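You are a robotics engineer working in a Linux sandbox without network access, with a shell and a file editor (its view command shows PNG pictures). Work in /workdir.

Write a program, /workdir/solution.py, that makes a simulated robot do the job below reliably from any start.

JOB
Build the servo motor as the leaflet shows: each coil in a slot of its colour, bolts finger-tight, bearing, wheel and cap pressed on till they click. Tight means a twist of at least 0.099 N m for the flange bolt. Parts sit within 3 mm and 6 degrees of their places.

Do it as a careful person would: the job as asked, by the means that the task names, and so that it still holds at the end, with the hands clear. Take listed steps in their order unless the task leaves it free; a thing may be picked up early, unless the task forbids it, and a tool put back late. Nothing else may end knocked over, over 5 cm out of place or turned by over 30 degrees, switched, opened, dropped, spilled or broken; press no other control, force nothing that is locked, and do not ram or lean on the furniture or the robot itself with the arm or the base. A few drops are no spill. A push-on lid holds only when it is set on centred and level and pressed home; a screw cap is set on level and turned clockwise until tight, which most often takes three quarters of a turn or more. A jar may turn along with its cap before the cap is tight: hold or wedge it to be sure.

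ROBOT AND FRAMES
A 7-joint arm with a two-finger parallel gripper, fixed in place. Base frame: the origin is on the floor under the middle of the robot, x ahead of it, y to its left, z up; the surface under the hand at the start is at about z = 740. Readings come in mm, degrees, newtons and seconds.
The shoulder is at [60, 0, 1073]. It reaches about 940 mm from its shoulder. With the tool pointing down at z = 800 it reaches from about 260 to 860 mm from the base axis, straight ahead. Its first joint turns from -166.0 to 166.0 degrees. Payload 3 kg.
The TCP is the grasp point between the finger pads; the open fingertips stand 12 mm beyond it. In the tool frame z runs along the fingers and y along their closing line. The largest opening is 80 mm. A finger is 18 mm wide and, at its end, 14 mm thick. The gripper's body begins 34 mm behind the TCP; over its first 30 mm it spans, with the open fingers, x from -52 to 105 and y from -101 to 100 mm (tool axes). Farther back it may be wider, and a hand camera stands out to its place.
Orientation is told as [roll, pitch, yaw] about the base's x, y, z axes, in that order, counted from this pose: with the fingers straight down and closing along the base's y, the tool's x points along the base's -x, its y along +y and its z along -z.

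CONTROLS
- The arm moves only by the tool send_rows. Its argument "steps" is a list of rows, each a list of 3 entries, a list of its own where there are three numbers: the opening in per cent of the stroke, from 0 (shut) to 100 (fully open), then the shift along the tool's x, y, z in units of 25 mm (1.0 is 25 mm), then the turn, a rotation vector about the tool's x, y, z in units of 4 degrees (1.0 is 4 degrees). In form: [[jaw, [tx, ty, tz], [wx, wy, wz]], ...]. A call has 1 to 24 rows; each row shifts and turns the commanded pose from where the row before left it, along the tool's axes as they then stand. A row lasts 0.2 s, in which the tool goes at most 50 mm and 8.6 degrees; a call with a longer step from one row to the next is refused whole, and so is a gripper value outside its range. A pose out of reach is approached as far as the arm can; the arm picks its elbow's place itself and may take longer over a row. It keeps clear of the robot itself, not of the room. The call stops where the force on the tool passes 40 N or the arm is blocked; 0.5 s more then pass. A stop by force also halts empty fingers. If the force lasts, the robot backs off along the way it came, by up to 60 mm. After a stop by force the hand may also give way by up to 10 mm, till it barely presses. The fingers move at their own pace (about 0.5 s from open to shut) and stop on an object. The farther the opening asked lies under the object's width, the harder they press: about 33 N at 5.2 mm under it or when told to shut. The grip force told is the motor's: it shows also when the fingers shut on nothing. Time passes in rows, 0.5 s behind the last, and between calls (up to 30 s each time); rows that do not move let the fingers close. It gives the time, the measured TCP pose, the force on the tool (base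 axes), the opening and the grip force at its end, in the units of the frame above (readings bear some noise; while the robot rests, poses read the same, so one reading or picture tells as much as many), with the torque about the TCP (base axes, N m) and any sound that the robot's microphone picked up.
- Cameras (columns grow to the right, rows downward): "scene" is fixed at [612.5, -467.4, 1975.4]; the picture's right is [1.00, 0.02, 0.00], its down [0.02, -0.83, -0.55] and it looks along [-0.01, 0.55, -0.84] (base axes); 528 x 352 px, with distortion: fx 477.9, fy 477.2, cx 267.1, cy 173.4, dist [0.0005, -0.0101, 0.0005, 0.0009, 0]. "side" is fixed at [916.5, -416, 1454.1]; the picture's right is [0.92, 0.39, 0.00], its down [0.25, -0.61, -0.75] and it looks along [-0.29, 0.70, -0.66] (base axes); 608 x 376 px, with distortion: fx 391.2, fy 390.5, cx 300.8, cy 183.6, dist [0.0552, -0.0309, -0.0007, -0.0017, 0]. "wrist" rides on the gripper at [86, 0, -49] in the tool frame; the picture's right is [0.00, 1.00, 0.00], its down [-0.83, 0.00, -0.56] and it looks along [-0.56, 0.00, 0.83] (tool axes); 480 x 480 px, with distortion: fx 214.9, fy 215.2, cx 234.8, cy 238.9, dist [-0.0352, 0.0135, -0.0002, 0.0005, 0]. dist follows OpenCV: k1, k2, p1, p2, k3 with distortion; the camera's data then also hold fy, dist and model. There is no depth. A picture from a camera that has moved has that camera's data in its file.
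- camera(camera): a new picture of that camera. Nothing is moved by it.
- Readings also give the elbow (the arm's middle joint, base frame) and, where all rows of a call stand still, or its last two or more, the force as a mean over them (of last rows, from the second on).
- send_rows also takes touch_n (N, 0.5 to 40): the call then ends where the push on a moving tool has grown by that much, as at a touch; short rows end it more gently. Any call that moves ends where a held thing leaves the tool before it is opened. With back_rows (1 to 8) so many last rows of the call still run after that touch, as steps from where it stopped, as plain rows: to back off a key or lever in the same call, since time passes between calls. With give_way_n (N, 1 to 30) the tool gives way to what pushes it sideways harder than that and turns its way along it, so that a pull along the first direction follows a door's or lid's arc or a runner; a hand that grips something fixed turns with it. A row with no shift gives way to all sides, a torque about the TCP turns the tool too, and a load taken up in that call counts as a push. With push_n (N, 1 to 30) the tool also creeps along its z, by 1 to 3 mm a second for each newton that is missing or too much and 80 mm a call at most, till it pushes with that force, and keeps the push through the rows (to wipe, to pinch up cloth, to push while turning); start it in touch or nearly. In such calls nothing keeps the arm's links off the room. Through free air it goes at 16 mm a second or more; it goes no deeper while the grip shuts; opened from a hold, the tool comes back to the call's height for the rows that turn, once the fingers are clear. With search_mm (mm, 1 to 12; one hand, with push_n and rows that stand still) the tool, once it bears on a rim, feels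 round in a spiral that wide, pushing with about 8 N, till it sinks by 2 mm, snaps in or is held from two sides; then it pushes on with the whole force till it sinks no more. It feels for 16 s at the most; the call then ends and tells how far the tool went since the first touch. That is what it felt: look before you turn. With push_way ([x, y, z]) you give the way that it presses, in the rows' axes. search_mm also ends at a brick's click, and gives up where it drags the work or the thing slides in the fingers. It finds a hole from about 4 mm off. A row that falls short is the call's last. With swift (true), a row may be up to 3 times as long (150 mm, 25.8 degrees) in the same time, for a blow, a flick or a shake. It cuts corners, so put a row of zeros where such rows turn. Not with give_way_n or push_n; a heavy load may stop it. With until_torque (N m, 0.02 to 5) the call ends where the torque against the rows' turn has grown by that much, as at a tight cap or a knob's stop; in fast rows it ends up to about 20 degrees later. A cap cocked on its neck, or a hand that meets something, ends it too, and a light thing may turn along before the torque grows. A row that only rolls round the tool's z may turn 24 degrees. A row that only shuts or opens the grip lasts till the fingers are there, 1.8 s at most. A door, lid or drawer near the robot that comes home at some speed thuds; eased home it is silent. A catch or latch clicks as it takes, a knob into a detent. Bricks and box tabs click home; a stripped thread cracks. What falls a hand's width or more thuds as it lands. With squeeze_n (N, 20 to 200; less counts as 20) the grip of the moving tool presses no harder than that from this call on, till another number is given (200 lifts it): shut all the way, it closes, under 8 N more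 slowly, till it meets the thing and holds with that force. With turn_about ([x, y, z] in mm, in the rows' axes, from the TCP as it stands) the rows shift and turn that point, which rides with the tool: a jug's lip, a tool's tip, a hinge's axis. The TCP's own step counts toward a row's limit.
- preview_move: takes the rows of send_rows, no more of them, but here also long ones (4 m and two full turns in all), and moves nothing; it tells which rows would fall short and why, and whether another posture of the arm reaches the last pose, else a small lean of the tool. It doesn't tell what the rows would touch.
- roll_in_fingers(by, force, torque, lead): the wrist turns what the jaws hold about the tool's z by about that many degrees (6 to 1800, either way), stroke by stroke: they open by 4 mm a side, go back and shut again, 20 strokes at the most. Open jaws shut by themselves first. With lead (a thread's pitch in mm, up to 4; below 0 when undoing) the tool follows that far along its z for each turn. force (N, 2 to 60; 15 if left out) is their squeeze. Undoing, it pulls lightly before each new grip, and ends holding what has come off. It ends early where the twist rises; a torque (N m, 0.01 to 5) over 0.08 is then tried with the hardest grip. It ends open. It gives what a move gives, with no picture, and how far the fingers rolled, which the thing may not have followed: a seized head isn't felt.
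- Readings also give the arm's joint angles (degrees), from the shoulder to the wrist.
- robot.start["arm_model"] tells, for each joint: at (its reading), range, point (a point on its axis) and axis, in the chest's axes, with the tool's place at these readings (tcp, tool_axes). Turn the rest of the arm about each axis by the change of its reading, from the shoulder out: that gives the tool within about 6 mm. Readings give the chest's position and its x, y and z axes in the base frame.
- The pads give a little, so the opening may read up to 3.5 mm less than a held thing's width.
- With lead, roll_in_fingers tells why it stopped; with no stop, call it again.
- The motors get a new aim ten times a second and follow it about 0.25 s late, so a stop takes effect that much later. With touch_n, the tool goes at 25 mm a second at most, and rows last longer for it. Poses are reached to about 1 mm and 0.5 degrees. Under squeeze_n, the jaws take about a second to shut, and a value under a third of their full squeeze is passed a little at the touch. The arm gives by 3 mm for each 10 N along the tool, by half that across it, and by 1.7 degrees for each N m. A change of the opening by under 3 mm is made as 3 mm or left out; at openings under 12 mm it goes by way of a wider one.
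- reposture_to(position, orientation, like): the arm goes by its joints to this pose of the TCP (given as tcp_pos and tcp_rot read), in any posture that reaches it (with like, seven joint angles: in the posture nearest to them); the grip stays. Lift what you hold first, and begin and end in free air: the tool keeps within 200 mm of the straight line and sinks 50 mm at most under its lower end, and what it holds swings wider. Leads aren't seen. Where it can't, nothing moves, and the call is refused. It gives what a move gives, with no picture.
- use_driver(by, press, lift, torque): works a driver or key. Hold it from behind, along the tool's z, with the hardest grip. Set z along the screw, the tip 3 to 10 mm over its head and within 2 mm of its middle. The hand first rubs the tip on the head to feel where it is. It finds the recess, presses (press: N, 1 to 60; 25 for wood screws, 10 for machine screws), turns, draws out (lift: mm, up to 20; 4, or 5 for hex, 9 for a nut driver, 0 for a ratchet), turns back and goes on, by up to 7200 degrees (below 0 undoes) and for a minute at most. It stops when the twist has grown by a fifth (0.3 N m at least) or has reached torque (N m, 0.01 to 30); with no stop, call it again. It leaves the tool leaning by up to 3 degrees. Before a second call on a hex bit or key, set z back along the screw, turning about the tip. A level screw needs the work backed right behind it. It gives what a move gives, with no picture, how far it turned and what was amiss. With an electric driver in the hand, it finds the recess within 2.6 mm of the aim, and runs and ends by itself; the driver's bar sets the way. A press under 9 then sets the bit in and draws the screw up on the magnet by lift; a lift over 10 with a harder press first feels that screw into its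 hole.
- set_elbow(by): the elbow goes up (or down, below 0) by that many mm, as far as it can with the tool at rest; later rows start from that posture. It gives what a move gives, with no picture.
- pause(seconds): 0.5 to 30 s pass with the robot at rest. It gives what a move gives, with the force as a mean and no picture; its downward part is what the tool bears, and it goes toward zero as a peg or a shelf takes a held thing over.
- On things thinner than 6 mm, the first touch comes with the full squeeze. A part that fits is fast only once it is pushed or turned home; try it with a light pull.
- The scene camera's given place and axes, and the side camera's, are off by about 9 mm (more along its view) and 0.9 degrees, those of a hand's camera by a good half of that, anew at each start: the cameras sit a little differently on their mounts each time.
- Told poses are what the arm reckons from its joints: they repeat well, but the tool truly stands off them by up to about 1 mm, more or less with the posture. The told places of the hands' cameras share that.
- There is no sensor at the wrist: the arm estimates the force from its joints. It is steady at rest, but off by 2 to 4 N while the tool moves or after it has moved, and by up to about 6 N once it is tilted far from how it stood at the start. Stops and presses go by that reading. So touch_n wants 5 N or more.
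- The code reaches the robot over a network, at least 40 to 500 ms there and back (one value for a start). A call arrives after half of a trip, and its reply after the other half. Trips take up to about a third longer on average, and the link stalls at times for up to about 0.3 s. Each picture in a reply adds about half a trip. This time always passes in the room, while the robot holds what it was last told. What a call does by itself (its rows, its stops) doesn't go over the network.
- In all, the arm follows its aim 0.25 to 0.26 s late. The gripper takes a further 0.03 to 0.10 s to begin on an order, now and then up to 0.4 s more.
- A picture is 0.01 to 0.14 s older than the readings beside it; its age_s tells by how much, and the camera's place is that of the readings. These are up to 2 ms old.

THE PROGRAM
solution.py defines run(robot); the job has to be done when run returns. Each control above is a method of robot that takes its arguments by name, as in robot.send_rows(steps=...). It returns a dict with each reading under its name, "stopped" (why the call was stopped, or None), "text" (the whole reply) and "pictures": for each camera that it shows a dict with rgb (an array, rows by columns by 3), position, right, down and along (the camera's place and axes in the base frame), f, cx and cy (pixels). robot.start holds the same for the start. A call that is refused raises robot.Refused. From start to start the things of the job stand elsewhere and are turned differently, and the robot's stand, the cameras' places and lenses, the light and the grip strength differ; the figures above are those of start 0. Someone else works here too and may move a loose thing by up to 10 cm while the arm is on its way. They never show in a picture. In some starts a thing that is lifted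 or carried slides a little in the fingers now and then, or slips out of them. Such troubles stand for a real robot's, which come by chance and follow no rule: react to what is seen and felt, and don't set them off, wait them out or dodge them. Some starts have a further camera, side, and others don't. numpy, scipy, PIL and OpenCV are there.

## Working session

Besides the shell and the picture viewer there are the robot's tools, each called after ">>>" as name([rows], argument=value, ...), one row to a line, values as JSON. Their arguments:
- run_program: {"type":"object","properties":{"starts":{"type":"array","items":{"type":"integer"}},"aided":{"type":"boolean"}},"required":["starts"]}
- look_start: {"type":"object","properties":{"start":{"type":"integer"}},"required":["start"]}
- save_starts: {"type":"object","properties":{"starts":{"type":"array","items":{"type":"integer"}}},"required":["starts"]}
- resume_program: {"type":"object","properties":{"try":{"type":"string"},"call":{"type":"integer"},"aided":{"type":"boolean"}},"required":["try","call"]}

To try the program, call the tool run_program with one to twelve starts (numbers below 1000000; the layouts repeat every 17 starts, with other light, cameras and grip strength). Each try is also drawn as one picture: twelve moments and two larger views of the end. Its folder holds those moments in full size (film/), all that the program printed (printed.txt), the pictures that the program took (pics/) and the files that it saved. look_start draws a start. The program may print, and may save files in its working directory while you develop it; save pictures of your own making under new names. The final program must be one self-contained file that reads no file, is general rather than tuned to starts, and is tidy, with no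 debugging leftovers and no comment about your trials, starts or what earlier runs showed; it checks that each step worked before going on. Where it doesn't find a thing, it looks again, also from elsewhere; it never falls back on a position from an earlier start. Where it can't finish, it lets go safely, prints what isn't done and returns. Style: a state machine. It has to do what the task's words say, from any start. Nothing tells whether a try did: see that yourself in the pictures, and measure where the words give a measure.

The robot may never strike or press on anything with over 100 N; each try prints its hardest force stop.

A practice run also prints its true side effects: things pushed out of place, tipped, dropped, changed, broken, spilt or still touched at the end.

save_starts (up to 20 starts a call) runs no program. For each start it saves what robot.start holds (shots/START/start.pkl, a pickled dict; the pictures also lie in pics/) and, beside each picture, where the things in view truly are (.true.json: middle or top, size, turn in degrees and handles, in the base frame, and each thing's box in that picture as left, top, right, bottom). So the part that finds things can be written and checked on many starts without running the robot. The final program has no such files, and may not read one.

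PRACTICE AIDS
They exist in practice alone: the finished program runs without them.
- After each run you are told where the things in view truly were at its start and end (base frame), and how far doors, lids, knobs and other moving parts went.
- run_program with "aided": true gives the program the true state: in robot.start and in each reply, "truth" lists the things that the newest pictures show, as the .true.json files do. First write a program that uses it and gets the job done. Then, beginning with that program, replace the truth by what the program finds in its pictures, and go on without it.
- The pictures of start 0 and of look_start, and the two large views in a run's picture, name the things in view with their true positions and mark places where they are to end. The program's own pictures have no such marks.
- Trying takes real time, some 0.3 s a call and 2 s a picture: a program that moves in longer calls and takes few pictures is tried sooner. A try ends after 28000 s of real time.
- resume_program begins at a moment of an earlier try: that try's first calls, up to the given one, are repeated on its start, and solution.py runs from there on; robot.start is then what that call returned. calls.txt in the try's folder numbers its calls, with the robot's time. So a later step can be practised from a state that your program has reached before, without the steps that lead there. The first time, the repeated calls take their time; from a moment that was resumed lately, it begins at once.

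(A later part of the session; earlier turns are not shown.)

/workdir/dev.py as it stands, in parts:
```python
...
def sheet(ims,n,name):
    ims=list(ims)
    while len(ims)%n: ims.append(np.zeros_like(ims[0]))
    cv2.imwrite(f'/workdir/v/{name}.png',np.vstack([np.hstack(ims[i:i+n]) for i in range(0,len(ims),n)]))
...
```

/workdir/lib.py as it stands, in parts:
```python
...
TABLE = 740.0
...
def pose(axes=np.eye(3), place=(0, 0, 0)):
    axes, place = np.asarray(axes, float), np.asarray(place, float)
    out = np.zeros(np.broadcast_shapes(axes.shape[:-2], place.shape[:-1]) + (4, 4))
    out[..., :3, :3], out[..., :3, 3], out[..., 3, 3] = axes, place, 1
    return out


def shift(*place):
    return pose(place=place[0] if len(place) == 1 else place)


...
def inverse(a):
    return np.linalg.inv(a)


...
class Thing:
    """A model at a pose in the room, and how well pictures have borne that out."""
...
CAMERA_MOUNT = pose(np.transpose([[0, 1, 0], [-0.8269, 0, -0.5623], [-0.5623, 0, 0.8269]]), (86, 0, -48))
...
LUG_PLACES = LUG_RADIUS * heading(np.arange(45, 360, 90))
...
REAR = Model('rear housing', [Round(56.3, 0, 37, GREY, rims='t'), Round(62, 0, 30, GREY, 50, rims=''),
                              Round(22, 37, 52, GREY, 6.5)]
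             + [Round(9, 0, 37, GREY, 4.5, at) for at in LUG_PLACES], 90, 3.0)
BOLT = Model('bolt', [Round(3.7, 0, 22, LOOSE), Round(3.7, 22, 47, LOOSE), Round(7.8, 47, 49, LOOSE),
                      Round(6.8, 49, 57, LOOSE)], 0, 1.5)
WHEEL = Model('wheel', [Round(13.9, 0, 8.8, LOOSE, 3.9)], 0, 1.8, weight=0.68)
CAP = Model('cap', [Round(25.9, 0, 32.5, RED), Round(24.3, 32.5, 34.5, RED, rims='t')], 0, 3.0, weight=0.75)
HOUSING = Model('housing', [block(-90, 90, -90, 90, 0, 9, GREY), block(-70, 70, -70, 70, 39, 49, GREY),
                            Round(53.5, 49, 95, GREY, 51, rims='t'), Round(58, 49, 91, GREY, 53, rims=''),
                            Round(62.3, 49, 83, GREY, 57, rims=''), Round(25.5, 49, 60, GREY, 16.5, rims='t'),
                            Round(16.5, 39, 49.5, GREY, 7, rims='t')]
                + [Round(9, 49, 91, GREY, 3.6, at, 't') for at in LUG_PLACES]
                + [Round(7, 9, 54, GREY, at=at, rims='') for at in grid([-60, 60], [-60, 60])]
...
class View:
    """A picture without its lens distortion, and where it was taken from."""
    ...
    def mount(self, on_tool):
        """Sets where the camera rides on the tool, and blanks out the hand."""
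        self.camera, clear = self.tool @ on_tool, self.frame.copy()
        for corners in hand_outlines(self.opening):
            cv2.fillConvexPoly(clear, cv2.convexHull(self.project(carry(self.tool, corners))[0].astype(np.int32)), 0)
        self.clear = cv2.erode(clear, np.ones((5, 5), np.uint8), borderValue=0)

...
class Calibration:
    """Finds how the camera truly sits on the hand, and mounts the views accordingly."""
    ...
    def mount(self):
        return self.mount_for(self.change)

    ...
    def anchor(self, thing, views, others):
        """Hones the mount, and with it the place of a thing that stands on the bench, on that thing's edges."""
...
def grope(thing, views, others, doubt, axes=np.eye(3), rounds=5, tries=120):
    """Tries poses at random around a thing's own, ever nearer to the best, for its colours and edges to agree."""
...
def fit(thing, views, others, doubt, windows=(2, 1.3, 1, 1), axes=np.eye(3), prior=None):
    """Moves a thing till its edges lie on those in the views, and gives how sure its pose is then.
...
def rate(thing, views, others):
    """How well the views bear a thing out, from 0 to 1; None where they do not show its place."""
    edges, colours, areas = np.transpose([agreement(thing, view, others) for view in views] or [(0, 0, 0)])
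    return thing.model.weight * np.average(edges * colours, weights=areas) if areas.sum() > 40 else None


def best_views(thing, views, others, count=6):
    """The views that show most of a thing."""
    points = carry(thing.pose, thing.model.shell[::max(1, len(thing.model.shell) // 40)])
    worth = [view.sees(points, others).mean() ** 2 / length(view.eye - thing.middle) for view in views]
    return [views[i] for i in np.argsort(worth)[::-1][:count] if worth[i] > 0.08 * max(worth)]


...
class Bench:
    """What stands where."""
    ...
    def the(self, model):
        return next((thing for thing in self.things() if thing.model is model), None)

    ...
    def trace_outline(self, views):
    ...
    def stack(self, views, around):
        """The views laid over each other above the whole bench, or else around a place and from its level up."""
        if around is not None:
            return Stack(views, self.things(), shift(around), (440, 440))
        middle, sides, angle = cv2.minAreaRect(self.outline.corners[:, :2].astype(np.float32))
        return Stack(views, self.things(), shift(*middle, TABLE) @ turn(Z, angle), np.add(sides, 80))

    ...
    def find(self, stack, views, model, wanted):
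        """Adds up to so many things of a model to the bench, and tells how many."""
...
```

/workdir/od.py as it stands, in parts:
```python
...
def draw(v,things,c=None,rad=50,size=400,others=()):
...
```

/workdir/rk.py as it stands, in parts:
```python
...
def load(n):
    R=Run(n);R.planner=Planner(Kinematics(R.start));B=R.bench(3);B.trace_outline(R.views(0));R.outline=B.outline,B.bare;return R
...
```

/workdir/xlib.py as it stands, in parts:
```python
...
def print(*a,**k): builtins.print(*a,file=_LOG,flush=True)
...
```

>>> run_program(starts=[204,205,206,207,208,209,212,216,217,218,219,220], aided=false)

```text
start 204: the program ran to its end; ended at 2074 s after 698 calls; force stops 0; side effects: none; picture: runs/023_start204/film.png
truly, at the start (base frame, mm): red coil middle [539.0, 412.0, 771.0], turned 109.0 degrees; yellow coil middle [359.0, 252.0, 771.0], turned -91.0 degrees; blue coil middle [252.0, 391.0, 771.0], turned 40.0 degrees; red coil middle [353.0, 674.0, 771.0], turned 42.0 degrees; yellow coil middle [536.0, 447.0, 772.0], turned -45.0 degrees; blue coil middle [392.0, 505.0, 774.0], turned 51.0 degrees; red coil middle [223.0, 598.0, 771.0], turned 149.0 degrees; yellow coil middle [527.0, 227.0, 771.0], turned 136.0 degrees; blue coil middle [489.0, 594.0, 771.0], turned -49.0 degrees; servo rotor middle [873.0, 292.0, 810.0], turned -6.0 degrees; busbar ring middle [714.0, 410.0, 747.0], turned 64.0 degrees; rear housing middle [946.0, 93.0, 766.0], turned 6.0 degrees; sealed bearing middle [777.0, 123.0, 745.0], turned -57.0 degrees; flange bolt middle [177.0, 467.0, 746.0], turned -150.0 degrees; flange bolt middle [613.0, 160.0, 746.0], turned -30.0 degrees; flange bolt middle [450.0, 319.0, 746.0], turned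 20.0 degrees
truly, at the end (base frame, mm): red coil middle [570.0, 297.0, 823.0], turned -145.0 degrees; yellow coil middle [591.0, 282.0, 823.0], turned -106.0 degrees; blue coil middle [622.0, 349.0, 823.0], turned 56.0 degrees; red coil middle [635.0, 303.0, 823.0], turned -25.0 degrees; yellow coil middle [637.0, 328.0, 823.0], turned 17.0 degrees; blue coil middle [617.0, 285.0, 823.0], turned -65.0 degrees; red coil middle [598.0, 356.0, 823.0], turned 94.0 degrees; yellow coil middle [575.0, 345.0, 823.0], turned 135.0 degrees; blue coil middle [564.0, 322.0, 823.0], turned 174.0 degrees; servo rotor middle [601.0, 318.0, 826.0], turned 0.0 degrees; busbar ring middle [601.0, 318.0, 855.0], turned 113.0 degrees; rear housing middle [601.0, 318.0, 858.0], turned -45.0 degrees; sealed bearing middle [601.0, 318.0, 871.0], turned -37.0 degrees; flange bolt middle [667.0, 318.0, 851.0], turned -110.0 degrees; flange bolt middle [535.0, 318.0, 851.0], turned -1.0 degrees; flange bolt middle [601.0, 384.0, 851.0], turned 95.0 degrees
The motor is built.

start 205: the program ran to its end; ended at 1933 s after 719 calls; force stops 0; side effects: none; picture: runs/023_start205/film.png
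truly, at the start (base frame, mm): red coil middle [528.0, 610.0, 771.0], turned 80.0 degrees; yellow coil middle [273.0, 355.0, 771.0], turned 123.0 degrees; blue coil middle [304.0, 450.0, 774.0], turned 113.0 degrees; red coil middle [404.0, 655.0, 771.0], turned 60.0 degrees; yellow coil middle [310.0, 321.0, 771.0], turned 110.0 degrees; blue coil middle [151.0, 472.0, 771.0], turned 28.0 degrees; red coil middle [351.0, 781.0, 771.0], turned 118.0 degrees; yellow coil middle [544.0, 553.0, 771.0], turned 117.0 degrees; blue coil middle [155.0, 681.0, 771.0], turned -53.0 degrees; servo rotor middle [771.0, 375.0, 810.0], turned -88.0 degrees; busbar ring middle [762.0, 170.0, 747.0], turned -89.0 degrees; rear housing middle [879.0, 299.0, 766.0], turned 34.0 degrees; sealed bearing middle [626.0, 250.0, 745.0], turned -70.0 degrees; flange bolt middle [548.0, 96.0, 746.0], turned -132.0 degrees; flange bolt middle [615.0, 536.0, 746.0], turned 137.0 degrees; flange bolt middle [649.0, 364.0, 746.0], turned -32.0 degrees
truly, at the end (base frame, mm): red coil middle [564.0, 373.0, 823.0], turned -25.0 degrees; yellow coil middle [521.0, 353.0, 823.0], turned -106.0 degrees; blue coil middle [552.0, 420.0, 823.0], turned 55.0 degrees; red coil middle [527.0, 426.0, 823.0], turned 95.0 degrees; yellow coil middle [504.0, 415.0, 823.0], turned 134.0 degrees; blue coil middle [547.0, 355.0, 823.0], turned -65.0 degrees; red coil middle [500.0, 367.0, 823.0], turned -145.0 degrees; yellow coil middle [567.0, 399.0, 823.0], turned 15.0 degrees; blue coil middle [493.0, 392.0, 823.0], turned 173.0 degrees; servo rotor middle [530.0, 389.0, 826.0], turned -71.0 degrees; busbar ring middle [531.0, 388.0, 855.0], turned -6.0 degrees; rear housing middle [530.0, 389.0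, 858.0], turned -45.0 degrees; sealed bearing middle [530.0, 389.0, 871.0], turned -83.0 degrees; flange bolt middle [530.0, 323.0, 851.0], turned -88.0 degrees; flange bolt middle [464.0, 389.0, 851.0], turned 94.0 degrees; flange bolt middle [596.0, 389.0, 851.0], turned -101.0 degrees
The motor is built.

start 206: the program ran to its end; ended at 1813 s after 683 calls; force stops 0; side effects: none; picture: runs/023_start206/film.png
truly, at the start (base frame, mm): red coil middle [504.0, 600.0, 771.0], turned 173.0 degrees; yellow coil middle [267.0, 306.0, 771.0], turned 122.0 degrees; blue coil middle [129.0, 650.0, 771.0], turned -26.0 degrees; red coil middle [183.0, 483.0, 774.0], turned 156.0 degrees; yellow coil middle [351.0, 631.0, 751.0], turned -58.0 degrees; blue coil middle [387.0, 249.0, 774.0], turned 42.0 degrees; red coil middle [448.0, 543.0, 771.0], turned -82.0 degrees; yellow coil middle [116.0, 427.0, 771.0], turned 63.0 degrees; blue coil middle [519.0, 520.0, 771.0], turned 30.0 degrees; servo rotor middle [598.0, 366.0, 810.0], turned -36.0 degrees; busbar ring middle [512.0, 238.0, 747.0], turned -128.0 degrees; rear housing middle [848.0, 165.0, 766.0], turned 54.0 degrees; sealed bearing middle [704.0, 356.0, 745.0], turned -133.0 degrees; flange bolt middle [445.0, 125.0, 746.0], turned -167.0 degrees; flange bolt middle [412.0, 189.0, 746.0], turned 122.0 degrees; flange bolt middle [223.0, 363.0, 746.0], turned -109.0 degrees
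truly, at the end (base frame, mm): red coil middle [494.0, 373.0, 823.0], turned -25.0 degrees; yellow coil middle [433.0, 415.0, 823.0], turned 134.0 degrees; blue coil middle [475.0, 355.0, 823.0], turned -64.0 degrees; red coil middle [457.0, 426.0, 823.0], turned 97.0 degrees; yellow coil middle [450.0, 353.0, 823.0], turned -105.0 degrees; blue coil middle [481.0, 419.0, 823.0], turned 56.0 degrees; red coil middle [429.0, 367.0, 823.0], turned -145.0 degrees; yellow coil middle [496.0, 399.0, 823.0], turned 16.0 degrees; blue coil middle [423.0, 392.0, 823.0], turned 174.0 degrees; servo rotor middle [460.0, 389.0, 826.0], turned -22.0 degrees; busbar ring middle [459.0, 389.0, 855.0], turned -112.0 degrees; rear housing middle [460.0, 389.0, 858.0], turned 135.0 degrees; sealed bearing middle [460.0, 389.0, 871.0], turned -111.0 degrees; flange bolt middle [526.0, 389.0, 851.0], turned -56.0 degrees; flange bolt middle [394.0, 389.0, 851.0], turned -64.0 degrees; flange bolt middle [460.0, 323.0, 851.0], turned -68.0 degrees
The motor is built.

start 207: the program ran to its end; ended at 1696 s after 586 calls; force stops 0; side effects: none; picture: runs/023_start207/film.png
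truly, at the start (base frame, mm): red coil middle [510.0, 562.0, 771.0], turned -93.0 degrees; yellow coil middle [215.0, 667.0, 774.0], turned 121.0 degrees; blue coil middle [84.0, 488.0, 771.0], turned -74.0 degrees; red coil middle [316.0, 716.0, 771.0], turned 72.0 degrees; yellow coil middle [95.0, 589.0, 774.0], turned -27.0 degrees; blue coil middle [271.0, 502.0, 771.0], turned -20.0 degrees; red coil middle [460.0, 619.0, 771.0], turned -131.0 degrees; yellow coil middle [-62.0, 647.0, 771.0], turned -44.0 degrees; blue coil middle [17.0, 569.0, 771.0], turned -158.0 degrees; servo rotor middle [667.0, 413.0, 810.0], turned -106.0 degrees; busbar ring middle [576.0, 228.0, 747.0], turned -19.0 degrees; rear housing middle [801.0, 243.0, 766.0], turned -26.0 degrees; sealed bearing middle [371.0, 190.0, 745.0], turned 82.0 degrees; flange bolt middle [313.0, 339.0, 749.0], turned 100.0 degrees; flange bolt middle [319.0, 232.0, 746.0], turned -135.0 degrees; flange bolt middle [368.0, 631.0, 746.0], turned -15.0 degrees
truly, at the end (base frame, mm): red coil middle [358.0, 438.0, 823.0], turned -145.0 degrees; yellow coil middle [362.0, 486.0, 823.0], turned 136.0 degrees; blue coil middle [405.0, 426.0, 823.0], turned -64.0 degrees; yellow coil middle [379.0, 423.0, 823.0], turned -105.0 degrees; blue coil middle [410.0, 490.0, 823.0], turned 55.0 degrees; red coil middle [386.0, 497.0, 823.0], turned 95.0 degrees; yellow coil middle [425.0, 470.0, 823.0], turned 15.0 degrees; blue coil middle [352.0, 463.0, 823.0], turned 175.0 degrees; servo rotor middle [389.0, 460.0, 826.0], turned -88.0 degrees; busbar ring middle [388.0, 459.0, 855.0], turned 14.0 degrees; rear housing middle [389.0, 460.0, 858.0], turned 45.0 degrees; sealed bearing middle [389.0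, 460.0, 871.0], turned 127.0 degrees; flange bolt middle [455.0, 460.0, 851.0], turned -48.0 degrees; flange bolt middle [389.0, 394.0, 851.0], turned -61.0 degrees; flange bolt middle [323.0, 460.0, 851.0], turned 129.0 degrees; flange bolt middle [389.0, 526.0, 851.0], turned 105.0 degrees
The motor is built.

start 208: the program ran to its end; ended at 2283 s after 753 calls; force stops 0; side effects: none; picture: runs/023_start208/film.png
truly, at the start (base frame, mm): red coil middle [674.0, -38.0, 771.0], turned 131.0 degrees; yellow coil middle [770.0, -78.0, 771.0], turned -10.0 degrees; blue coil middle [465.0, 241.0, 771.0], turned 121.0 degrees; red coil middle [586.0, 179.0, 774.0], turned 88.0 degrees; yellow coil middle [635.0, 134.0, 774.0], turned 32.0 degrees; blue coil middle [819.0, -42.0, 771.0], turned -87.0 degrees; red coil middle [582.0, -41.0, 771.0], turned 21.0 degrees; yellow coil middle [789.0, 152.0, 771.0], turned 175.0 degrees; blue coil middle [610.0, 79.0, 774.0], turned 163.0 degrees; servo rotor middle [821.0, -438.0, 765.0], turned -140.0 degrees; busbar ring middle [709.0, -513.0, 747.0], turned -6.0 degrees; rear housing middle [548.0, -608.0, 766.0], turned -127.0 degrees; sealed bearing middle [461.0, -301.0, 745.0], turned 78.0 degrees; flange bolt middle [810.0, -144.0, 746.0], turned -53.0 degrees; flange bolt middle [762.0, -207.0, 746.0], turned -56.0 degrees; flange bolt middle [507.0, -98.0, 748.0], turned 125.0 degrees
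truly, at the end (base frame, mm): yellow coil middle [617.0, -169.0, 823.0], turned -150.0 degrees; blue coil middle [626.0, -121.0, 823.0], turned 130.0 degrees; red coil middle [663.0, -185.0, 823.0], turned -69.0 degrees; yellow coil middle [682.0, -169.0, 823.0], turned -30.0 degrees; blue coil middle [687.0, -144.0, 823.0], turned 10.0 degrees; red coil middle [674.0, -122.0, 823.0], turned 51.0 degrees; yellow coil middle [650.0, -113.0, 823.0], turned 90.0 degrees; blue coil middle [637.0, -185.0, 823.0], turned -112.0 degrees; servo rotor middle [650.0, -150.0, 826.0], turned -27.0 degrees; busbar ring middle [650.0, -151.0, 855.0], turned 76.0 degrees; rear housing middle [650.0, -150.0, 858.0], turned -90.0 degrees; sealed bearing middle [650.0, -150.0, 871.0], turned 96.0 degrees; flange bolt middle [697.0, -104.0, 851.0], turned 57.0 degrees; flange bolt middle [697.0, -197.0, 851.0], turned -121.0 degrees; flange bolt middle [603.0, -104.0, 851.0], turned 58.0 degrees; flange bolt middle [603.0, -197.0, 851.0], turned -133.0 degrees
The motor is built.

start 209: the program ran to its end; ended at 1576 s after 514 calls; force stops 0; side effects: none; picture: runs/023_start209/film.png
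truly, at the start (base frame, mm): red coil middle [529.0, -24.0, 774.0], turned -90.0 degrees; yellow coil middle [461.0, 156.0, 771.0], turned -89.0 degrees; blue coil middle [813.0, 92.0, 771.0], turned 179.0 degrees; red coil middle [659.0, 218.0, 771.0], turned 68.0 degrees; yellow coil middle [810.0, -87.0, 771.0], turned 79.0 degrees; blue coil middle [540.0, -227.0, 771.0], turned 82.0 degrees; red coil middle [437.0, -13.0, 771.0], turned 179.0 degrees; yellow coil middle [590.0, 145.0, 774.0], turned 178.0 degrees; blue coil middle [662.0, -77.0, 771.0], turned -90.0 degrees; servo rotor middle [798.0, -203.0, 810.0], turned 101.0 degrees; busbar ring middle [836.0, -330.0, 747.0], turned -131.0 degrees; rear housing middle [623.0, -520.0, 766.0], turned -46.0 degrees; sealed bearing middle [468.0, -371.0, 745.0], turned 36.0 degrees; flange bolt middle [560.0, -75.0, 746.0], turned 111.0 degrees; flange bolt middle [498.0, -445.0, 746.0], turned 180.0 degrees; flange bolt middle [485.0, -59.0, 746.0], turned 53.0 degrees
truly, at the end (base frame, mm): red coil middle [663.0, -235.0, 823.0], turned -69.0 degrees; yellow coil middle [617.0, -218.0, 823.0], turned -150.0 degrees; blue coil middle [686.0, -194.0, 823.0], turned 9.0 degrees; red coil middle [674.0, -171.0, 823.0], turned 49.0 degrees; yellow coil middle [682.0, -218.0, 823.0], turned -30.0 degrees; blue coil middle [626.0, -171.0, 823.0], turned 130.0 degrees; red coil middle [613.0, -193.0, 823.0], turned 170.0 degrees; yellow coil middle [650.0, -162.0, 823.0], turned 90.0 degrees; blue coil middle [638.0, -236.0, 823.0], turned -110.0 degrees; servo rotor middle [650.0, -200.0, 826.0], turned 108.0 degrees; busbar ring middle [649.0, -200.0, 855.0], turned -140.0 degrees; rear housing middle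 [650.0, -200.0, 858.0], turned 0.0 degrees; sealed bearing middle [650.0, -200.0, 871.0], turned 55.0 degrees; flange bolt middle [697.0, -153.0, 851.0], turned 61.0 degrees; flange bolt middle [603.0, -153.0, 851.0], turned -151.0 degrees; flange bolt middle [603.0, -247.0, 851.0], turned -151.0 degrees
The motor is built.

start 212: the program ran to its end; ended at 1994 s after 703 calls; force stops 0; side effects: none; picture: runs/023_start212/film.png
truly, at the start (base frame, mm): red coil middle [224.0, 422.0, 774.0], turned -164.0 degrees; yellow coil middle [46.0, 532.0, 771.0], turned 105.0 degrees; blue coil middle [481.0, 482.0, 771.0], turned -24.0 degrees; red coil middle [401.0, 431.0, 771.0], turned 26.0 degrees; yellow coil middle [311.0, 346.0, 771.0], turned -131.0 degrees; blue coil middle [156.0, 448.0, 774.0], turned 116.0 degrees; red coil middle [284.0, 538.0, 774.0], turned -127.0 degrees; yellow coil middle [171.0, 545.0, 774.0], turned -121.0 degrees; blue coil middle [584.0, 344.0, 771.0], turned 2.0 degrees; servo rotor middle [664.0, 328.0, 810.0], turned -81.0 degrees; busbar ring middle [646.0, -36.0, 747.0], turned -42.0 degrees; rear housing middle [751.0, 128.0, 766.0], turned 76.0 degrees; sealed bearing middle [556.0, 67.0, 745.0], turned -165.0 degrees; flange bolt middle [181.0, 270.0, 746.0], turned -73.0 degrees; flange bolt middle [403.0, 210.0, 746.0], turned 12.0 degrees; flange bolt middle [461.0, 20.0, 746.0], turned -123.0 degrees
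truly, at the end (base frame, mm): red coil middle [429.0, 297.0, 823.0], turned -145.0 degrees; yellow coil middle [496.0, 328.0, 823.0], turned 15.0 degrees; blue coil middle [475.0, 284.0, 823.0], turned -65.0 degrees; red coil middle [493.0, 302.0, 823.0], turned -24.0 degrees; yellow coil middle [450.0, 282.0, 823.0], turned -105.0 degrees; blue coil middle [481.0, 349.0, 823.0], turned 55.0 degrees; red coil middle [457.0, 356.0, 823.0], turned 95.0 degrees; yellow coil middle [433.0, 345.0, 823.0], turned 135.0 degrees; blue coil middle [423.0, 322.0, 823.0], turned 175.0 degrees; servo rotor middle [460.0, 318.0, 827.0], turned -70.0 degrees; busbar ring middle [459.0, 319.0, 855.0], turned -19.0 degrees; rear housing middle [459.0, 318.0, 858.0], turned 135.0 degrees; sealed bearing middle [460.0, 318.0, 871.0], turned -122.0 degrees; flange bolt middle [526.0, 318.0, 851.0], turned -80.0 degrees; flange bolt middle [460.0, 384.0, 851.0], turned 101.0 degrees; flange bolt middle [460.0, 252.0, 851.0], turned -76.0 degrees
The motor is built.

start 216: the program ran to its end; ended at 1650 s after 530 calls; force stops 0; side effects: none; picture: runs/023_start216/film.png
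truly, at the start (base frame, mm): red coil middle [75.0, 740.0, 771.0], turned 21.0 degrees; yellow coil middle [317.0, 528.0, 771.0], turned 140.0 degrees; blue coil middle [292.0, 732.0, 771.0], turned 20.0 degrees; red coil middle [355.0, 509.0, 771.0], turned 96.0 degrees; yellow coil middle [196.0, 373.0, 771.0], turned -59.0 degrees; blue coil middle [290.0, 458.0, 771.0], turned 158.0 degrees; red coil middle [306.0, 648.0, 771.0], turned -42.0 degrees; yellow coil middle [153.0, 516.0, 774.0], turned -1.0 degrees; blue coil middle [170.0, 563.0, 774.0], turned 54.0 degrees; servo rotor middle [525.0, 390.0, 810.0], turned -170.0 degrees; busbar ring middle [443.0, 256.0, 747.0], turned -114.0 degrees; rear housing middle [735.0, 123.0, 766.0], turned 165.0 degrees; sealed bearing middle [654.0, 295.0, 745.0], turned 70.0 degrees; flange bolt middle [287.0, 201.0, 746.0], turned 129.0 degrees; flange bolt middle [67.0, 437.0, 746.0], turned -154.0 degrees; flange bolt middle [561.0, 180.0, 746.0], turned 146.0 degrees
truly, at the end (base frame, mm): red coil middle [358.0, 367.0, 823.0], turned -145.0 degrees; yellow coil middle [363.0, 415.0, 823.0], turned 134.0 degrees; blue coil middle [405.0, 355.0, 823.0], turned -65.0 degrees; red coil middle [386.0, 426.0, 823.0], turned 94.0 degrees; yellow coil middle [379.0, 353.0, 823.0], turned -105.0 degrees; blue coil middle [351.0, 392.0, 823.0], turned 174.0 degrees; red coil middle [423.0, 373.0, 823.0], turned -24.0 degrees; yellow coil middle [425.0, 399.0, 823.0], turned 15.0 degrees; blue coil middle [410.0, 420.0, 823.0], turned 55.0 degrees; servo rotor middle [389.0, 389.0, 826.0], turned -154.0 degrees; busbar ring middle [389.0, 389.0, 855.0], turned -106.0 degrees; rear housing middle [389.0, 389.0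, 858.0], turned -135.0 degrees; sealed bearing middle [389.0, 389.0, 871.0], turned 100.0 degrees; flange bolt middle [323.0, 389.0, 851.0], turned 148.0 degrees; flange bolt middle [455.0, 389.0, 851.0], turned -51.0 degrees; flange bolt middle [389.0, 455.0, 851.0], turned 109.0 degrees
The motor is built.

start 217: the program ran to its end; ended at 1788 s after 570 calls; force stops 1, the hardest at 40 N; side effects: none; picture: runs/023_start217/film.png
truly, at the start (base frame, mm): red coil middle [370.0, 471.0, 771.0], turned 137.0 degrees; yellow coil middle [244.0, 433.0, 774.0], turned 19.0 degrees; blue coil middle [514.0, 512.0, 771.0], turned -84.0 degrees; red coil middle [147.0, 406.0, 771.0], turned -40.0 degrees; yellow coil middle [397.0, 580.0, 771.0], turned 11.0 degrees; blue coil middle [199.0, 351.0, 771.0], turned 73.0 degrees; red coil middle [261.0, 773.0, 771.0], turned 131.0 degrees; yellow coil middle [289.0, 377.0, 771.0], turned 36.0 degrees; blue coil middle [225.0, 525.0, 774.0], turned 109.0 degrees; servo rotor middle [779.0, 369.0, 810.0], turned -31.0 degrees; busbar ring middle [761.0, 253.0, 747.0], turned 38.0 degrees; rear housing middle [670.0, 121.0, 766.0], turned -91.0 degrees; sealed bearing middle [400.0, 157.0, 745.0], turned -152.0 degrees; flange bolt middle [453.0, 230.0, 746.0], turned 129.0 degrees; flange bolt middle [244.0, 302.0, 746.0], turned -149.0 degrees; flange bolt middle [551.0, 452.0, 751.0], turned 13.0 degrees
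truly, at the end (base frame, mm): red coil middle [457.0, 425.0, 823.0], turned 95.0 degrees; yellow coil middle [450.0, 353.0, 823.0], turned -105.0 degrees; blue coil middle [422.0, 393.0, 823.0], turned 175.0 degrees; red coil middle [429.0, 368.0, 823.0], turned -145.0 degrees; yellow coil middle [433.0, 415.0, 823.0], turned 135.0 degrees; blue coil middle [481.0, 420.0, 823.0], turned 56.0 degrees; red coil middle [493.0, 373.0, 823.0], turned -23.0 degrees; yellow coil middle [496.0, 399.0, 823.0], turned 16.0 degrees; blue coil middle [476.0, 355.0, 823.0], turned -65.0 degrees; servo rotor middle [460.0, 389.0, 826.0], turned -25.0 degrees; busbar ring middle [458.0, 389.0, 855.0], turned 30.0 degrees; rear housing middle [460.0, 389.0, 858.0], turned -45.0 degrees; sealed bearing middle [460.0, 389.0, 871.0], turned -137.0 degrees; flange bolt middle [394.0, 389.0, 851.0], turned 98.0 degrees; flange bolt middle [526.0, 389.0, 851.0], turned -79.0 degrees; flange bolt middle [460.0, 323.0, 851.0], turned -15.0 degrees
The motor is built.

start 218: the program ran to its end; ended at 1545 s after 517 calls; force stops 0; side effects: none; picture: runs/023_start218/film.png
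truly, at the start (base frame, mm): red coil middle [86.0, 478.0, 771.0], turned -90.0 degrees; yellow coil middle [500.0, 586.0, 771.0], turned -64.0 degrees; blue coil middle [204.0, 389.0, 771.0], turned 152.0 degrees; red coil middle [85.0, 612.0, 771.0], turned -52.0 degrees; yellow coil middle [285.0, 480.0, 774.0], turned -27.0 degrees; blue coil middle [370.0, 454.0, 771.0], turned 88.0 degrees; red coil middle [411.0, 628.0, 771.0], turned 156.0 degrees; yellow coil middle [237.0, 541.0, 774.0], turned -53.0 degrees; blue coil middle [427.0, 271.0, 771.0], turned 32.0 degrees; servo rotor middle [638.0, 409.0, 810.0], turned 89.0 degrees; busbar ring middle [483.0, 101.0, 747.0], turned 121.0 degrees; rear housing middle [794.0, 181.0, 766.0], turned -66.0 degrees; sealed bearing middle [537.0, 507.0, 745.0], turned 27.0 degrees; flange bolt middle [528.0, 231.0, 746.0], turned -44.0 degrees; flange bolt middle [150.0, 416.0, 746.0], turned -82.0 degrees; flange bolt middle [618.0, 243.0, 746.0], turned 74.0 degrees
truly, at the end (base frame, mm): red coil middle [429.0, 368.0, 823.0], turned -145.0 degrees; yellow coil middle [433.0, 415.0, 823.0], turned 134.0 degrees; blue coil middle [475.0, 355.0, 823.0], turned -65.0 degrees; red coil middle [456.0, 426.0, 823.0], turned 96.0 degrees; yellow coil middle [450.0, 353.0, 823.0], turned -106.0 degrees; blue coil middle [423.0, 392.0, 823.0], turned 174.0 degrees; red coil middle [493.0, 373.0, 823.0], turned -24.0 degrees; yellow coil middle [496.0, 399.0, 823.0], turned 17.0 degrees; blue coil middle [481.0, 419.0, 823.0], turned 55.0 degrees; servo rotor middle [459.0, 389.0, 826.0], turned 96.0 degrees; busbar ring middle [459.0, 388.0, 855.0], turned 147.0 degrees; rear housing middle [459.0, 389.0,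 858.0], turned -45.0 degrees; sealed bearing middle [459.0, 389.0, 871.0], turned 18.0 degrees; flange bolt middle [394.0, 389.0, 851.0], turned 103.0 degrees; flange bolt middle [526.0, 389.0, 851.0], turned -77.0 degrees; flange bolt middle [460.0, 455.0, 851.0], turned -19.0 degrees
The motor is built.

start 219: the program ran to its end; ended at 1782 s after 530 calls; force stops 0; side effects: none; picture: runs/023_start219/film.png
truly, at the start (base frame, mm): red coil middle [375.0, 479.0, 774.0], turned 53.0 degrees; yellow coil middle [107.0, 460.0, 771.0], turned -149.0 degrees; blue coil middle [525.0, 485.0, 771.0], turned 112.0 degrees; red coil middle [152.0, 421.0, 771.0], turned -147.0 degrees; yellow coil middle [438.0, 578.0, 771.0], turned -34.0 degrees; blue coil middle [285.0, 278.0, 771.0], turned 82.0 degrees; red coil middle [383.0, 306.0, 771.0], turned 135.0 degrees; yellow coil middle [374.0, 626.0, 771.0], turned 86.0 degrees; blue coil middle [675.0, 375.0, 771.0], turned -142.0 degrees; servo rotor middle [475.0, 202.0, 810.0], turned -40.0 degrees; busbar ring middle [569.0, 147.0, 747.0], turned -140.0 degrees; rear housing middle [857.0, 238.0, 766.0], turned -87.0 degrees; sealed bearing middle [794.0, 28.0, 745.0], turned 167.0 degrees; flange bolt middle [595.0, 464.0, 746.0], turned 129.0 degrees; flange bolt middle [633.0, 204.0, 746.0], turned -170.0 degrees; flange bolt middle [230.0, 352.0, 746.0], turned -69.0 degrees
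truly, at the end (base frame, mm): red coil middle [564.0, 303.0, 823.0], turned -25.0 degrees; yellow coil middle [504.0, 344.0, 823.0], turned 134.0 degrees; blue coil middle [547.0, 284.0, 823.0], turned -65.0 degrees; red coil middle [499.0, 297.0, 823.0], turned -145.0 degrees; yellow coil middle [567.0, 328.0, 823.0], turned 15.0 degrees; blue coil middle [551.0, 349.0, 823.0], turned 55.0 degrees; red coil middle [527.0, 355.0, 823.0], turned 97.0 degrees; yellow coil middle [520.0, 282.0, 823.0], turned -105.0 degrees; blue coil middle [493.0, 321.0, 823.0], turned 175.0 degrees; servo rotor middle [530.0, 318.0, 826.0], turned -30.0 degrees; busbar ring middle [530.0, 319.0, 855.0], turned -117.0 degrees; rear housing middle [530.0, 318.0, 858.0], turned -46.0 degrees; sealed bearing middle [530.0, 318.0, 871.0], turned -159.0 degrees; flange bolt middle [530.0, 384.0, 851.0], turned -95.0 degrees; flange bolt middle [464.0, 318.0, 851.0], turned 123.0 degrees; flange bolt middle [530.0, 252.0, 851.0], turned -103.0 degrees
The motor is built.

start 220: the program ran to its end; ended at 1821 s after 618 calls; force stops 0; side effects: none; picture: runs/023_start220/film.png
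truly, at the start (base frame, mm): red coil middle [431.0, 587.0, 771.0], turned -51.0 degrees; yellow coil middle [258.0, 503.0, 771.0], turned 99.0 degrees; blue coil middle [332.0, 558.0, 771.0], turned 141.0 degrees; red coil middle [137.0, 408.0, 771.0], turned -93.0 degrees; yellow coil middle [359.0, 662.0, 771.0], turned -92.0 degrees; blue coil middle [167.0, 804.0, 751.0], turned -173.0 degrees; red coil middle [180.0, 361.0, 751.0], turned -68.0 degrees; yellow coil middle [327.0, 347.0, 771.0], turned 19.0 degrees; blue coil middle [39.0, 715.0, 771.0], turned 0.0 degrees; servo rotor middle [599.0, 421.0, 810.0], turned -49.0 degrees; busbar ring middle [450.0, 334.0, 747.0], turned -108.0 degrees; rear housing middle [789.0, 277.0, 766.0], turned -157.0 degrees; sealed bearing middle [379.0, 236.0, 745.0], turned 14.0 degrees; flange bolt middle [302.0, 234.0, 746.0], turned -74.0 degrees; flange bolt middle [92.0, 463.0, 746.0], turned 93.0 degrees; flange bolt middle [508.0, 429.0, 746.0], turned -82.0 degrees
truly, at the end (base frame, mm): red coil middle [423.0, 443.0, 823.0], turned -25.0 degrees; yellow coil middle [362.0, 486.0, 823.0], turned 135.0 degrees; red coil middle [358.0, 438.0, 823.0], turned -145.0 degrees; yellow coil middle [379.0, 423.0, 823.0], turned -105.0 degrees; blue coil middle [410.0, 490.0, 823.0], turned 55.0 degrees; red coil middle [386.0, 497.0, 823.0], turned 95.0 degrees; yellow coil middle [425.0, 469.0, 823.0], turned 15.0 degrees; blue coil middle [405.0, 426.0, 823.0], turned -65.0 degrees; servo rotor middle [389.0, 460.0, 827.0], turned -34.0 degrees; busbar ring middle [388.0, 459.0, 855.0], turned -104.0 degrees; rear housing middle [389.0, 460.0, 858.0], turned -135.0 degrees; sealed bearing middle [389.0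, 460.0, 871.0], turned 24.0 degrees; flange bolt middle [323.0, 460.0, 851.0], turned 141.0 degrees; flange bolt middle [389.0, 394.0, 851.0], turned -39.0 degrees; flange bolt middle [455.0, 460.0, 851.0], turned 163.0 degrees; flange bolt middle [389.0, 526.0, 851.0], turned 108.0 degrees
The motor is built.
```

```bash
cd /workdir; pkill -f memlog; pkill -f "free -m"; sort -k2 -n /tmp/memlog.txt | tail -2; ls runs/023_start204 runs/023_start204/film; sed -n '1,3p;100,112p' runs/023_start204/calls.txt | cut -c1-250; tail -12 runs/023_start204/calls.txt | cut -c1-200; cut -d' ' -f2- runs/023_*/calls.txt | tr -d '0-9.' | sort | uniq -c | sort -rn | head -20
```

```text
00:46:28 2833 1151
00:47:28 2836 1147
runs/023_start204:
calls.txt
film
film.png
pics
printed.txt
solution.py

runs/023_start204/film:
00_0s.png
01_58s.png
02_140s.png
03_202s.png
04_322s.png
05_456s.png
06_696s.png
07_958s.png
08_1190s.png
09_1404s.png
10_1829s.png
11_2074s.png
1 3.4 s send_rows
2 3.7 s camera
3 5.7 s send_rows
100 232.1 s camera
101 236.1 s send_rows
102 236.4 s camera
103 238.1 s send_rows
104 239.4 s send_rows
105 241.7 s send_rows
106 244.1 s send_rows
107 248.4 s send_rows
108 249.6 s send_rows
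109 250.8 s send_rows
110 252.5 s send_rows
111 253.9 s send_rows
112 254.2 s camera
687 2057.8 s send_rows
688 2059.1 s send_rows
689 2061.9 s send_rows
690 2064.3 s send_rows
691 2065.6 s send_rows
692 2066.8 s send_rows
693 2068.0 s send_rows
694 2069.2 s send_rows
695 2070.9 s send_rows
696 2072.3 s send_rows
697 2072.6 s camera
698 2074.3 s send_rows
   5072  s send_rows
   1854  s camera
    346  s reposture_to
    139  s roll_in_fingers
```

View /workdir/runs/023_start217/film.png

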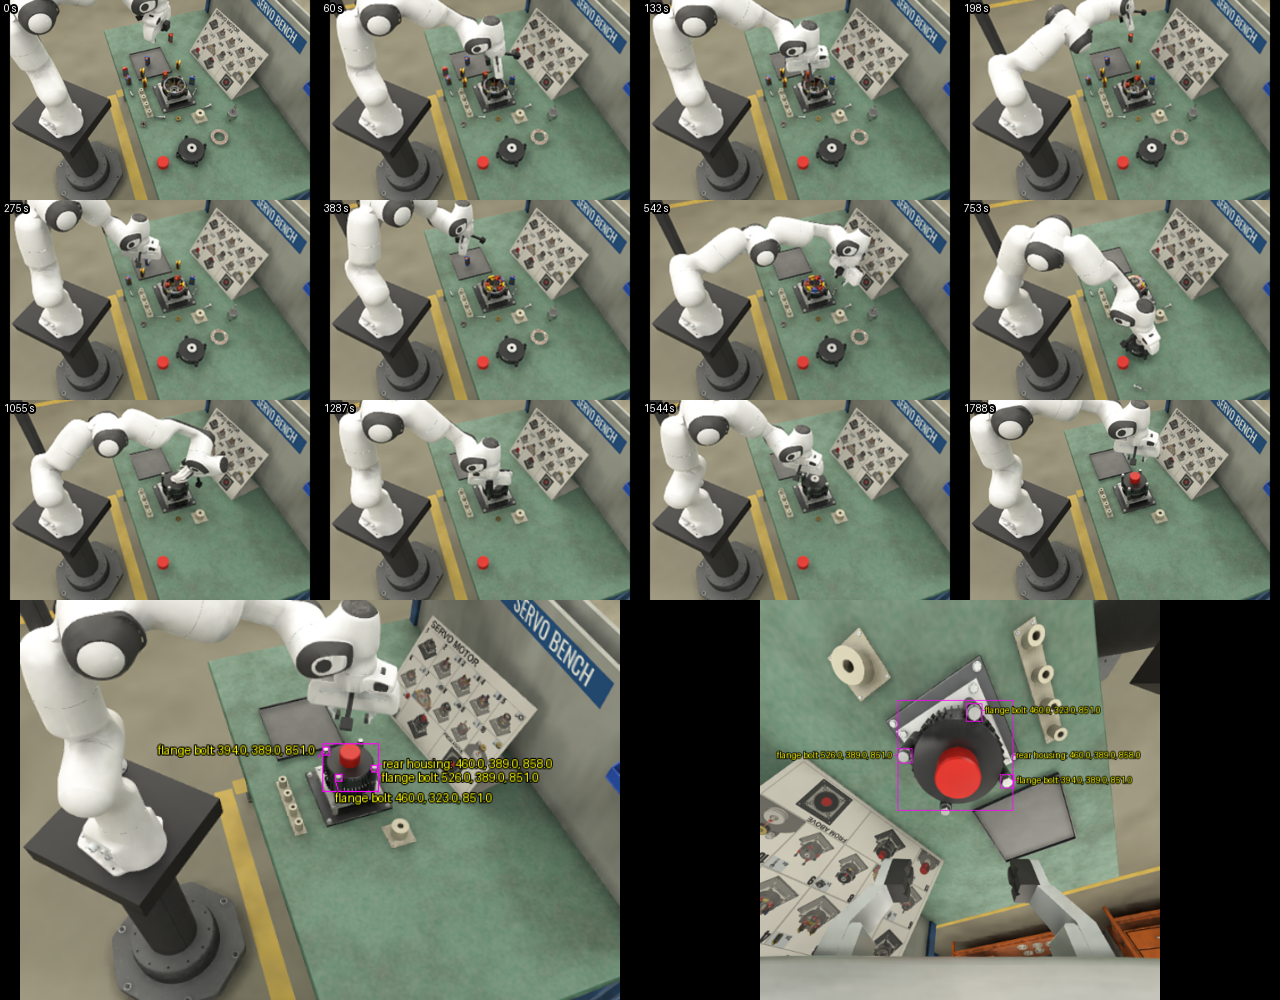

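```bash
cd /workdir && ls runs/023_start217/pics | tail -12; grep -n "roll" runs/023_start217/calls.txt; for d in runs/023_*; do echo $d $(grep -c roll $d/calls.txt); done; cat > q.py <<'E'
import cv2,numpy as np,glob
im=cv2.imread('runs/023_start217/film.png')
a=cv2.resize(im[690:830,280:420],(560,560),interpolation=cv2.INTER_CUBIC);b=cv2.resize(im[690:830,885:1025],(560,560),interpolation=cv2.INTER_CUBIC)
cv2.imwrite('v/q.png',np.hstack([a,b]))
E
python3 q.py
```

```text
599_wrist.json
599_wrist.png
605_wrist.json
605_wrist.png
607_wrist.json
607_wrist.png
612_wrist.json
612_wrist.png
614_wrist.json
614_wrist.png
625_wrist.json
625_wrist.png
488:488 1133.6 s roll_in_fingers
490:490 1194.3 s roll_in_fingers
492:492 1218.4 s roll_in_fingers
498:498 1287.3 s roll_in_fingers
500:500 1357.0 s roll_in_fingers
502:502 1380.9 s roll_in_fingers
508:508 1449.0 s roll_in_fingers
510:510 1509.4 s roll_in_fingers
512:512 1543.5 s roll_in_fingers
519:519 1615.6 s roll_in_fingers
521:521 1685.7 s roll_in_fingers
523:523 1706.0 s roll_in_fingers
runs/023_start204 12
runs/023_start205 12
runs/023_start206 12
runs/023_start207 12
runs/023_start208 10
runs/023_start209 10
runs/023_start212 11
runs/023_start216 12
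runs/023_start217 12
runs/023_start218 12
runs/023_start219 12
runs/023_start220 12
```

View /workdir/v/q.png

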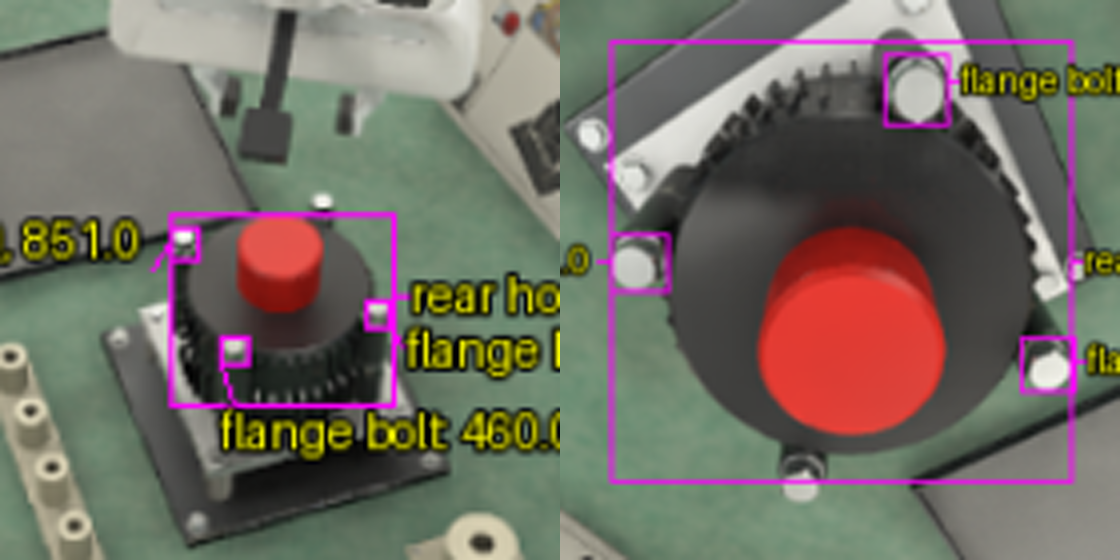

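```bash
cd /workdir && cat runs/023_start217/pics/625_wrist.json; echo; ls runs/023_start217/pics | grep png | head -20 | tr '\n' ' '; echo; ls runs/023_start217/pics | grep png | tail -16 | tr '\n' ' '; echo; sed -n '520,570p' runs/023_start217/calls.txt | awk '{printf "%s:%s:%s ",$1,$2,substr($4,1,3)}'
```

```text
{"position": [481.4, 305.1, 1014.5], "right": [-0.9659, -0.2588, -0.0003], "down": [-0.2145, 0.7997, 0.5609], "along": [-0.1449, 0.5418, -0.8279], "f": 214.9, "cx": 234.8, "cy": 238.9, "fy": 215.2, "dist": [-0.0352, 0.0135, -0.0002, 0.0005, 0], "model": "radial", "age_s": 0.113}
000_scene.png 000_side.png 000_wrist.png 002_wrist.png 005_wrist.png 007_wrist.png 010_wrist.png 014_wrist.png 016_wrist.png 019_wrist.png 021_wrist.png 024_wrist.png 026_wrist.png 029_wrist.png 031_wrist.png 034_wrist.png 036_wrist.png 039_wrist.png 042_wrist.png 046_wrist.png 
509_wrist.png 514_wrist.png 519_wrist.png 521_wrist.png 530_wrist.png 532_wrist.png 582_wrist.png 584_wrist.png 589_wrist.png 591_wrist.png 599_wrist.png 605_wrist.png 607_wrist.png 612_wrist.png 614_wrist.png 625_wrist.png 
520:1617.0:sen 521:1685.7:rol 522:1687.1:sen 523:1706.0:rol 524:1707.2:sen 525:1708.8:sen 526:1712.1:sen 527:1712.4:cam 528:1715.0:sen 529:1715.3:cam 530:1716.7:sen 531:1721.2:sen 532:1722.5:sen 533:1724.4:sen 534:1724.7:cam 535:1727.9:sen 536:1728.2:cam 537:1730.0:sen 538:1731.2:sen 539:1733.5:sen 540:1735.3:sen 541:1736.9:sen 542:1738.5:sen 543:1739.9:sen 544:1740.2:cam 545:1742.2:sen 546:1745.6:sen 547:1748.0:sen 548:1749.8:sen 549:1752.9:sen 550:1753.2:cam 551:1755.9:sen 552:1756.2:cam 553:1757.6:sen 554:1762.2:sen 555:1763.9:sen 556:1765.7:sen 557:1766.0:cam 558:1769.7:sen 559:1770.0:cam 560:1771.8:sen 561:1773.0:sen 562:1775.8:sen 563:1778.2:sen 564:1779.4:sen 565:1780.6:sen 566:1782.6:sen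 567:1784.2:sen 568:1785.5:sen 569:1785.9:cam 570:1787.5:sen 
```

```bash
cd /workdir && cat > fin.py <<'E'
"measure bolts, wheel and cap in the pictures of pure-lib runs"
from od import *
import glob
ims=[]
for name in sys.argv[1:]:
    F=sorted(glob.glob(f'/workdir/runs/{name}/pics/*_wrist.png'),key=lambda f:int(os.path.basename(f).split('_')[0]))[1:]
    calls=[l.split()[3] for l in open(f'/workdir/runs/{name}/calls.txt')];after=calls[len(calls)-calls[::-1].index('roll_in_fingers'):].count('camera')
    def view(f):
        p=json.load(open(f[:-3]+'json'));p['rgb']=cv2.imread(f)[:,:,::-1];c=pose(np.c_[p['right'],p['down'],p['along']],p['position']);U,_,W=np.linalg.svd(c[:3,:3]);c[:3,:3]=U@W
        v=View(p,c@inverse(CAMERA_MOUNT),70);v.mount(CAMERA_MOUNT);return v
    V=[view(f) for f in F[:16]];cal=Calibration(V);B=Bench(np.array([60,0,TABLE]));B.trace_outline(V);B.find(B.stack(V,None),V,HOUSING,1);H=B.the(HOUSING);C=best_views(H,V,[],5)
    grope(H,C,[],(4,4,2,.01,.01,3),rounds=7);fit(H,C,[],(4,4,2,.01,.01,3));cal.anchor(H,C,[])
    E=[view(f) for f in F[-after:]]
    for v in E: v.mount(cal.mount)
    R=Thing(REAR,H.pose@shift(0,0,91.5));fit(R,E,[H],(1,1,1,.5,.5,1));out=[]
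    for at in LUG_PLACES:
        T=[]
        for z in (82.5,87,91):
            b=Thing(BOLT,H.pose@shift(at+z*Z));S=best_views(b,E,[H,R],5);fit(b,S,[H,R],(.7,.7,3,.1,.1,.1));T.append((rate(b,S,[H,R]) or 0,b.pose[2,3]-TABLE))
        out.append('%.1f(%.2f)'%max(T)[::-1])
    def meas(m,z,views,k):
        t=Thing(m,H.pose@shift(0,0,z));v=max(views,key=lambda v:rate(t,[v],[H,R]) or 0);fit(t,[v],[H,R],(1,1,3,2,2,1));ims.append(draw(v,[],H.pose[:3,3]+k*Z,45 if m is WHEEL else 100,260))
        return f'{m.name} {(t.pose-H.pose)[:3,3]} tilt{t.tilt:.1f} s{rate(t,[v],[H,R])/m.weight:.2f}'
    print(name,'pics',after,'rear',(R.pose-H.pose)[:3,3],'bolts',*out,meas(WHEEL,148,E[:-3],150),meas(CAP,128.5,E[-1:],130),flush=True);cv2.putText(ims[-2],name[-3:],(4,20),0,.7,(0,255,255),2)
sheet(ims,4,'fin_'+sys.argv[1])
E
(timeout 560 python3 fin.py 023_start204 023_start205 023_start206 023_start207 023_start208 023_start209 > /tmp/a.txt 2>&1 & timeout 560 python3 fin.py 023_start212 023_start216 023_start217 023_start218 023_start219 023_start220 > /tmp/b.txt 2>&1; wait); cat /tmp/a.txt /tmp/b.txt
```

```text
023_start204 pics 10 rear [ 0.32  0.39 91.79] bolts 82.7(0.53) 82.1(0.63) 82.5(0.67) 82.5(0.62) wheel [  0.06   0.27 146.94] tilt0.7 s0.72 cap [ -0.29  -0.08 130.37] tilt0.4 s0.79
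023_start205 pics 11 rear [ 0.07  0.89 91.55] bolts 82.5(0.30) 82.5(0.73) 81.8(0.68) 82.3(0.72) wheel [ -0.15   0.08 146.67] tilt1.5 s0.75 cap [ -0.63   0.19 130.23] tilt0.5 s0.84
023_start206 pics 28 rear [ 0.31 -0.05 91.58] bolts 82.8(0.63) 82.6(0.67) 81.9(0.68) 82.8(0.72) wheel [  0.37   0.12 146.83] tilt1.0 s0.78 cap [  0.27  -0.07 130.72] tilt0.5 s0.83
023_start207 pics 10 rear [ 0.32  0.05 92.01] bolts 82.3(0.54) 82.5(0.78) 82.7(0.76) 82.4(0.54) wheel [ -0.11   0.19 147.31] tilt0.6 s0.80 cap [  0.46  -0.09 130.49] tilt0.5 s0.86
023_start208 pics 11 rear [-0.1   0.56 92.06] bolts 82.4(0.32) 81.7(0.61) 81.7(0.77) 82.6(0.71) wheel [  0.25  -0.03 147.05] tilt0.4 s0.78 cap [  0.33   0.01 130.9 ] tilt0.3 s0.86
023_start209 pics 10 rear [-0.    0.2  92.23] bolts 82.3(0.53) 82.6(0.63) 82.5(0.68) 83.3(0.66) wheel [ -0.3   -0.11 146.61] tilt2.3 s0.85 cap [ -0.35  -0.42 130.37] tilt0.3 s0.82
023_start212 pics 11 rear [-0.51  0.18 91.86] bolts 82.3(0.71) 82.8(0.61) 82.5(0.64) 82.0(0.67) wheel [ -0.4    0.16 146.78] tilt2.7 s0.83 cap [ -1.16   1.76 129.22] tilt4.1 s0.73
023_start216 pics 10 rear [ 0.85 -0.06 91.65] bolts 82.5(0.74) 82.6(0.61) 82.4(0.38) 83.1(0.59) wheel [  0.5   -0.07 146.81] tilt0.7 s0.70 cap [  0.19   0.35 130.85] tilt0.6 s0.71
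023_start217 pics 10 rear [-0.17  0.57 92.03] bolts 82.8(0.65) 82.2(0.67) 82.4(0.64) 82.5(0.44) wheel [ -0.01   0.76 147.87] tilt2.2 s0.72 cap [  0.58  -0.33 130.92] tilt0.3 s0.79
023_start218 pics 10 rear [-0.33  0.   92.03] bolts 82.6(0.75) 82.3(0.60) 82.3(0.56) 82.7(0.69) wheel [ -0.69  -0.08 146.14] tilt1.0 s0.82 cap [ -0.18   0.06 130.06] tilt0.0 s0.80
023_start219 pics 10 rear [ 0.17  0.2  91.76] bolts 82.9(0.56) 82.6(0.62) 82.5(0.71) 82.6(0.63) wheel [  0.38  -0.05 146.54] tilt2.0 s0.74 cap [  0.19  -0.54 131.44] tilt0.3 s0.79
023_start220 pics 10 rear [-0.47  0.75 91.84] bolts 82.6(0.49) 82.6(0.49) 82.3(0.62) 82.1(0.69) wheel [ -0.28   0.23 146.94] tilt0.7 s0.76 cap [ -0.07   0.15 130.46] tilt0.5 s0.90
```

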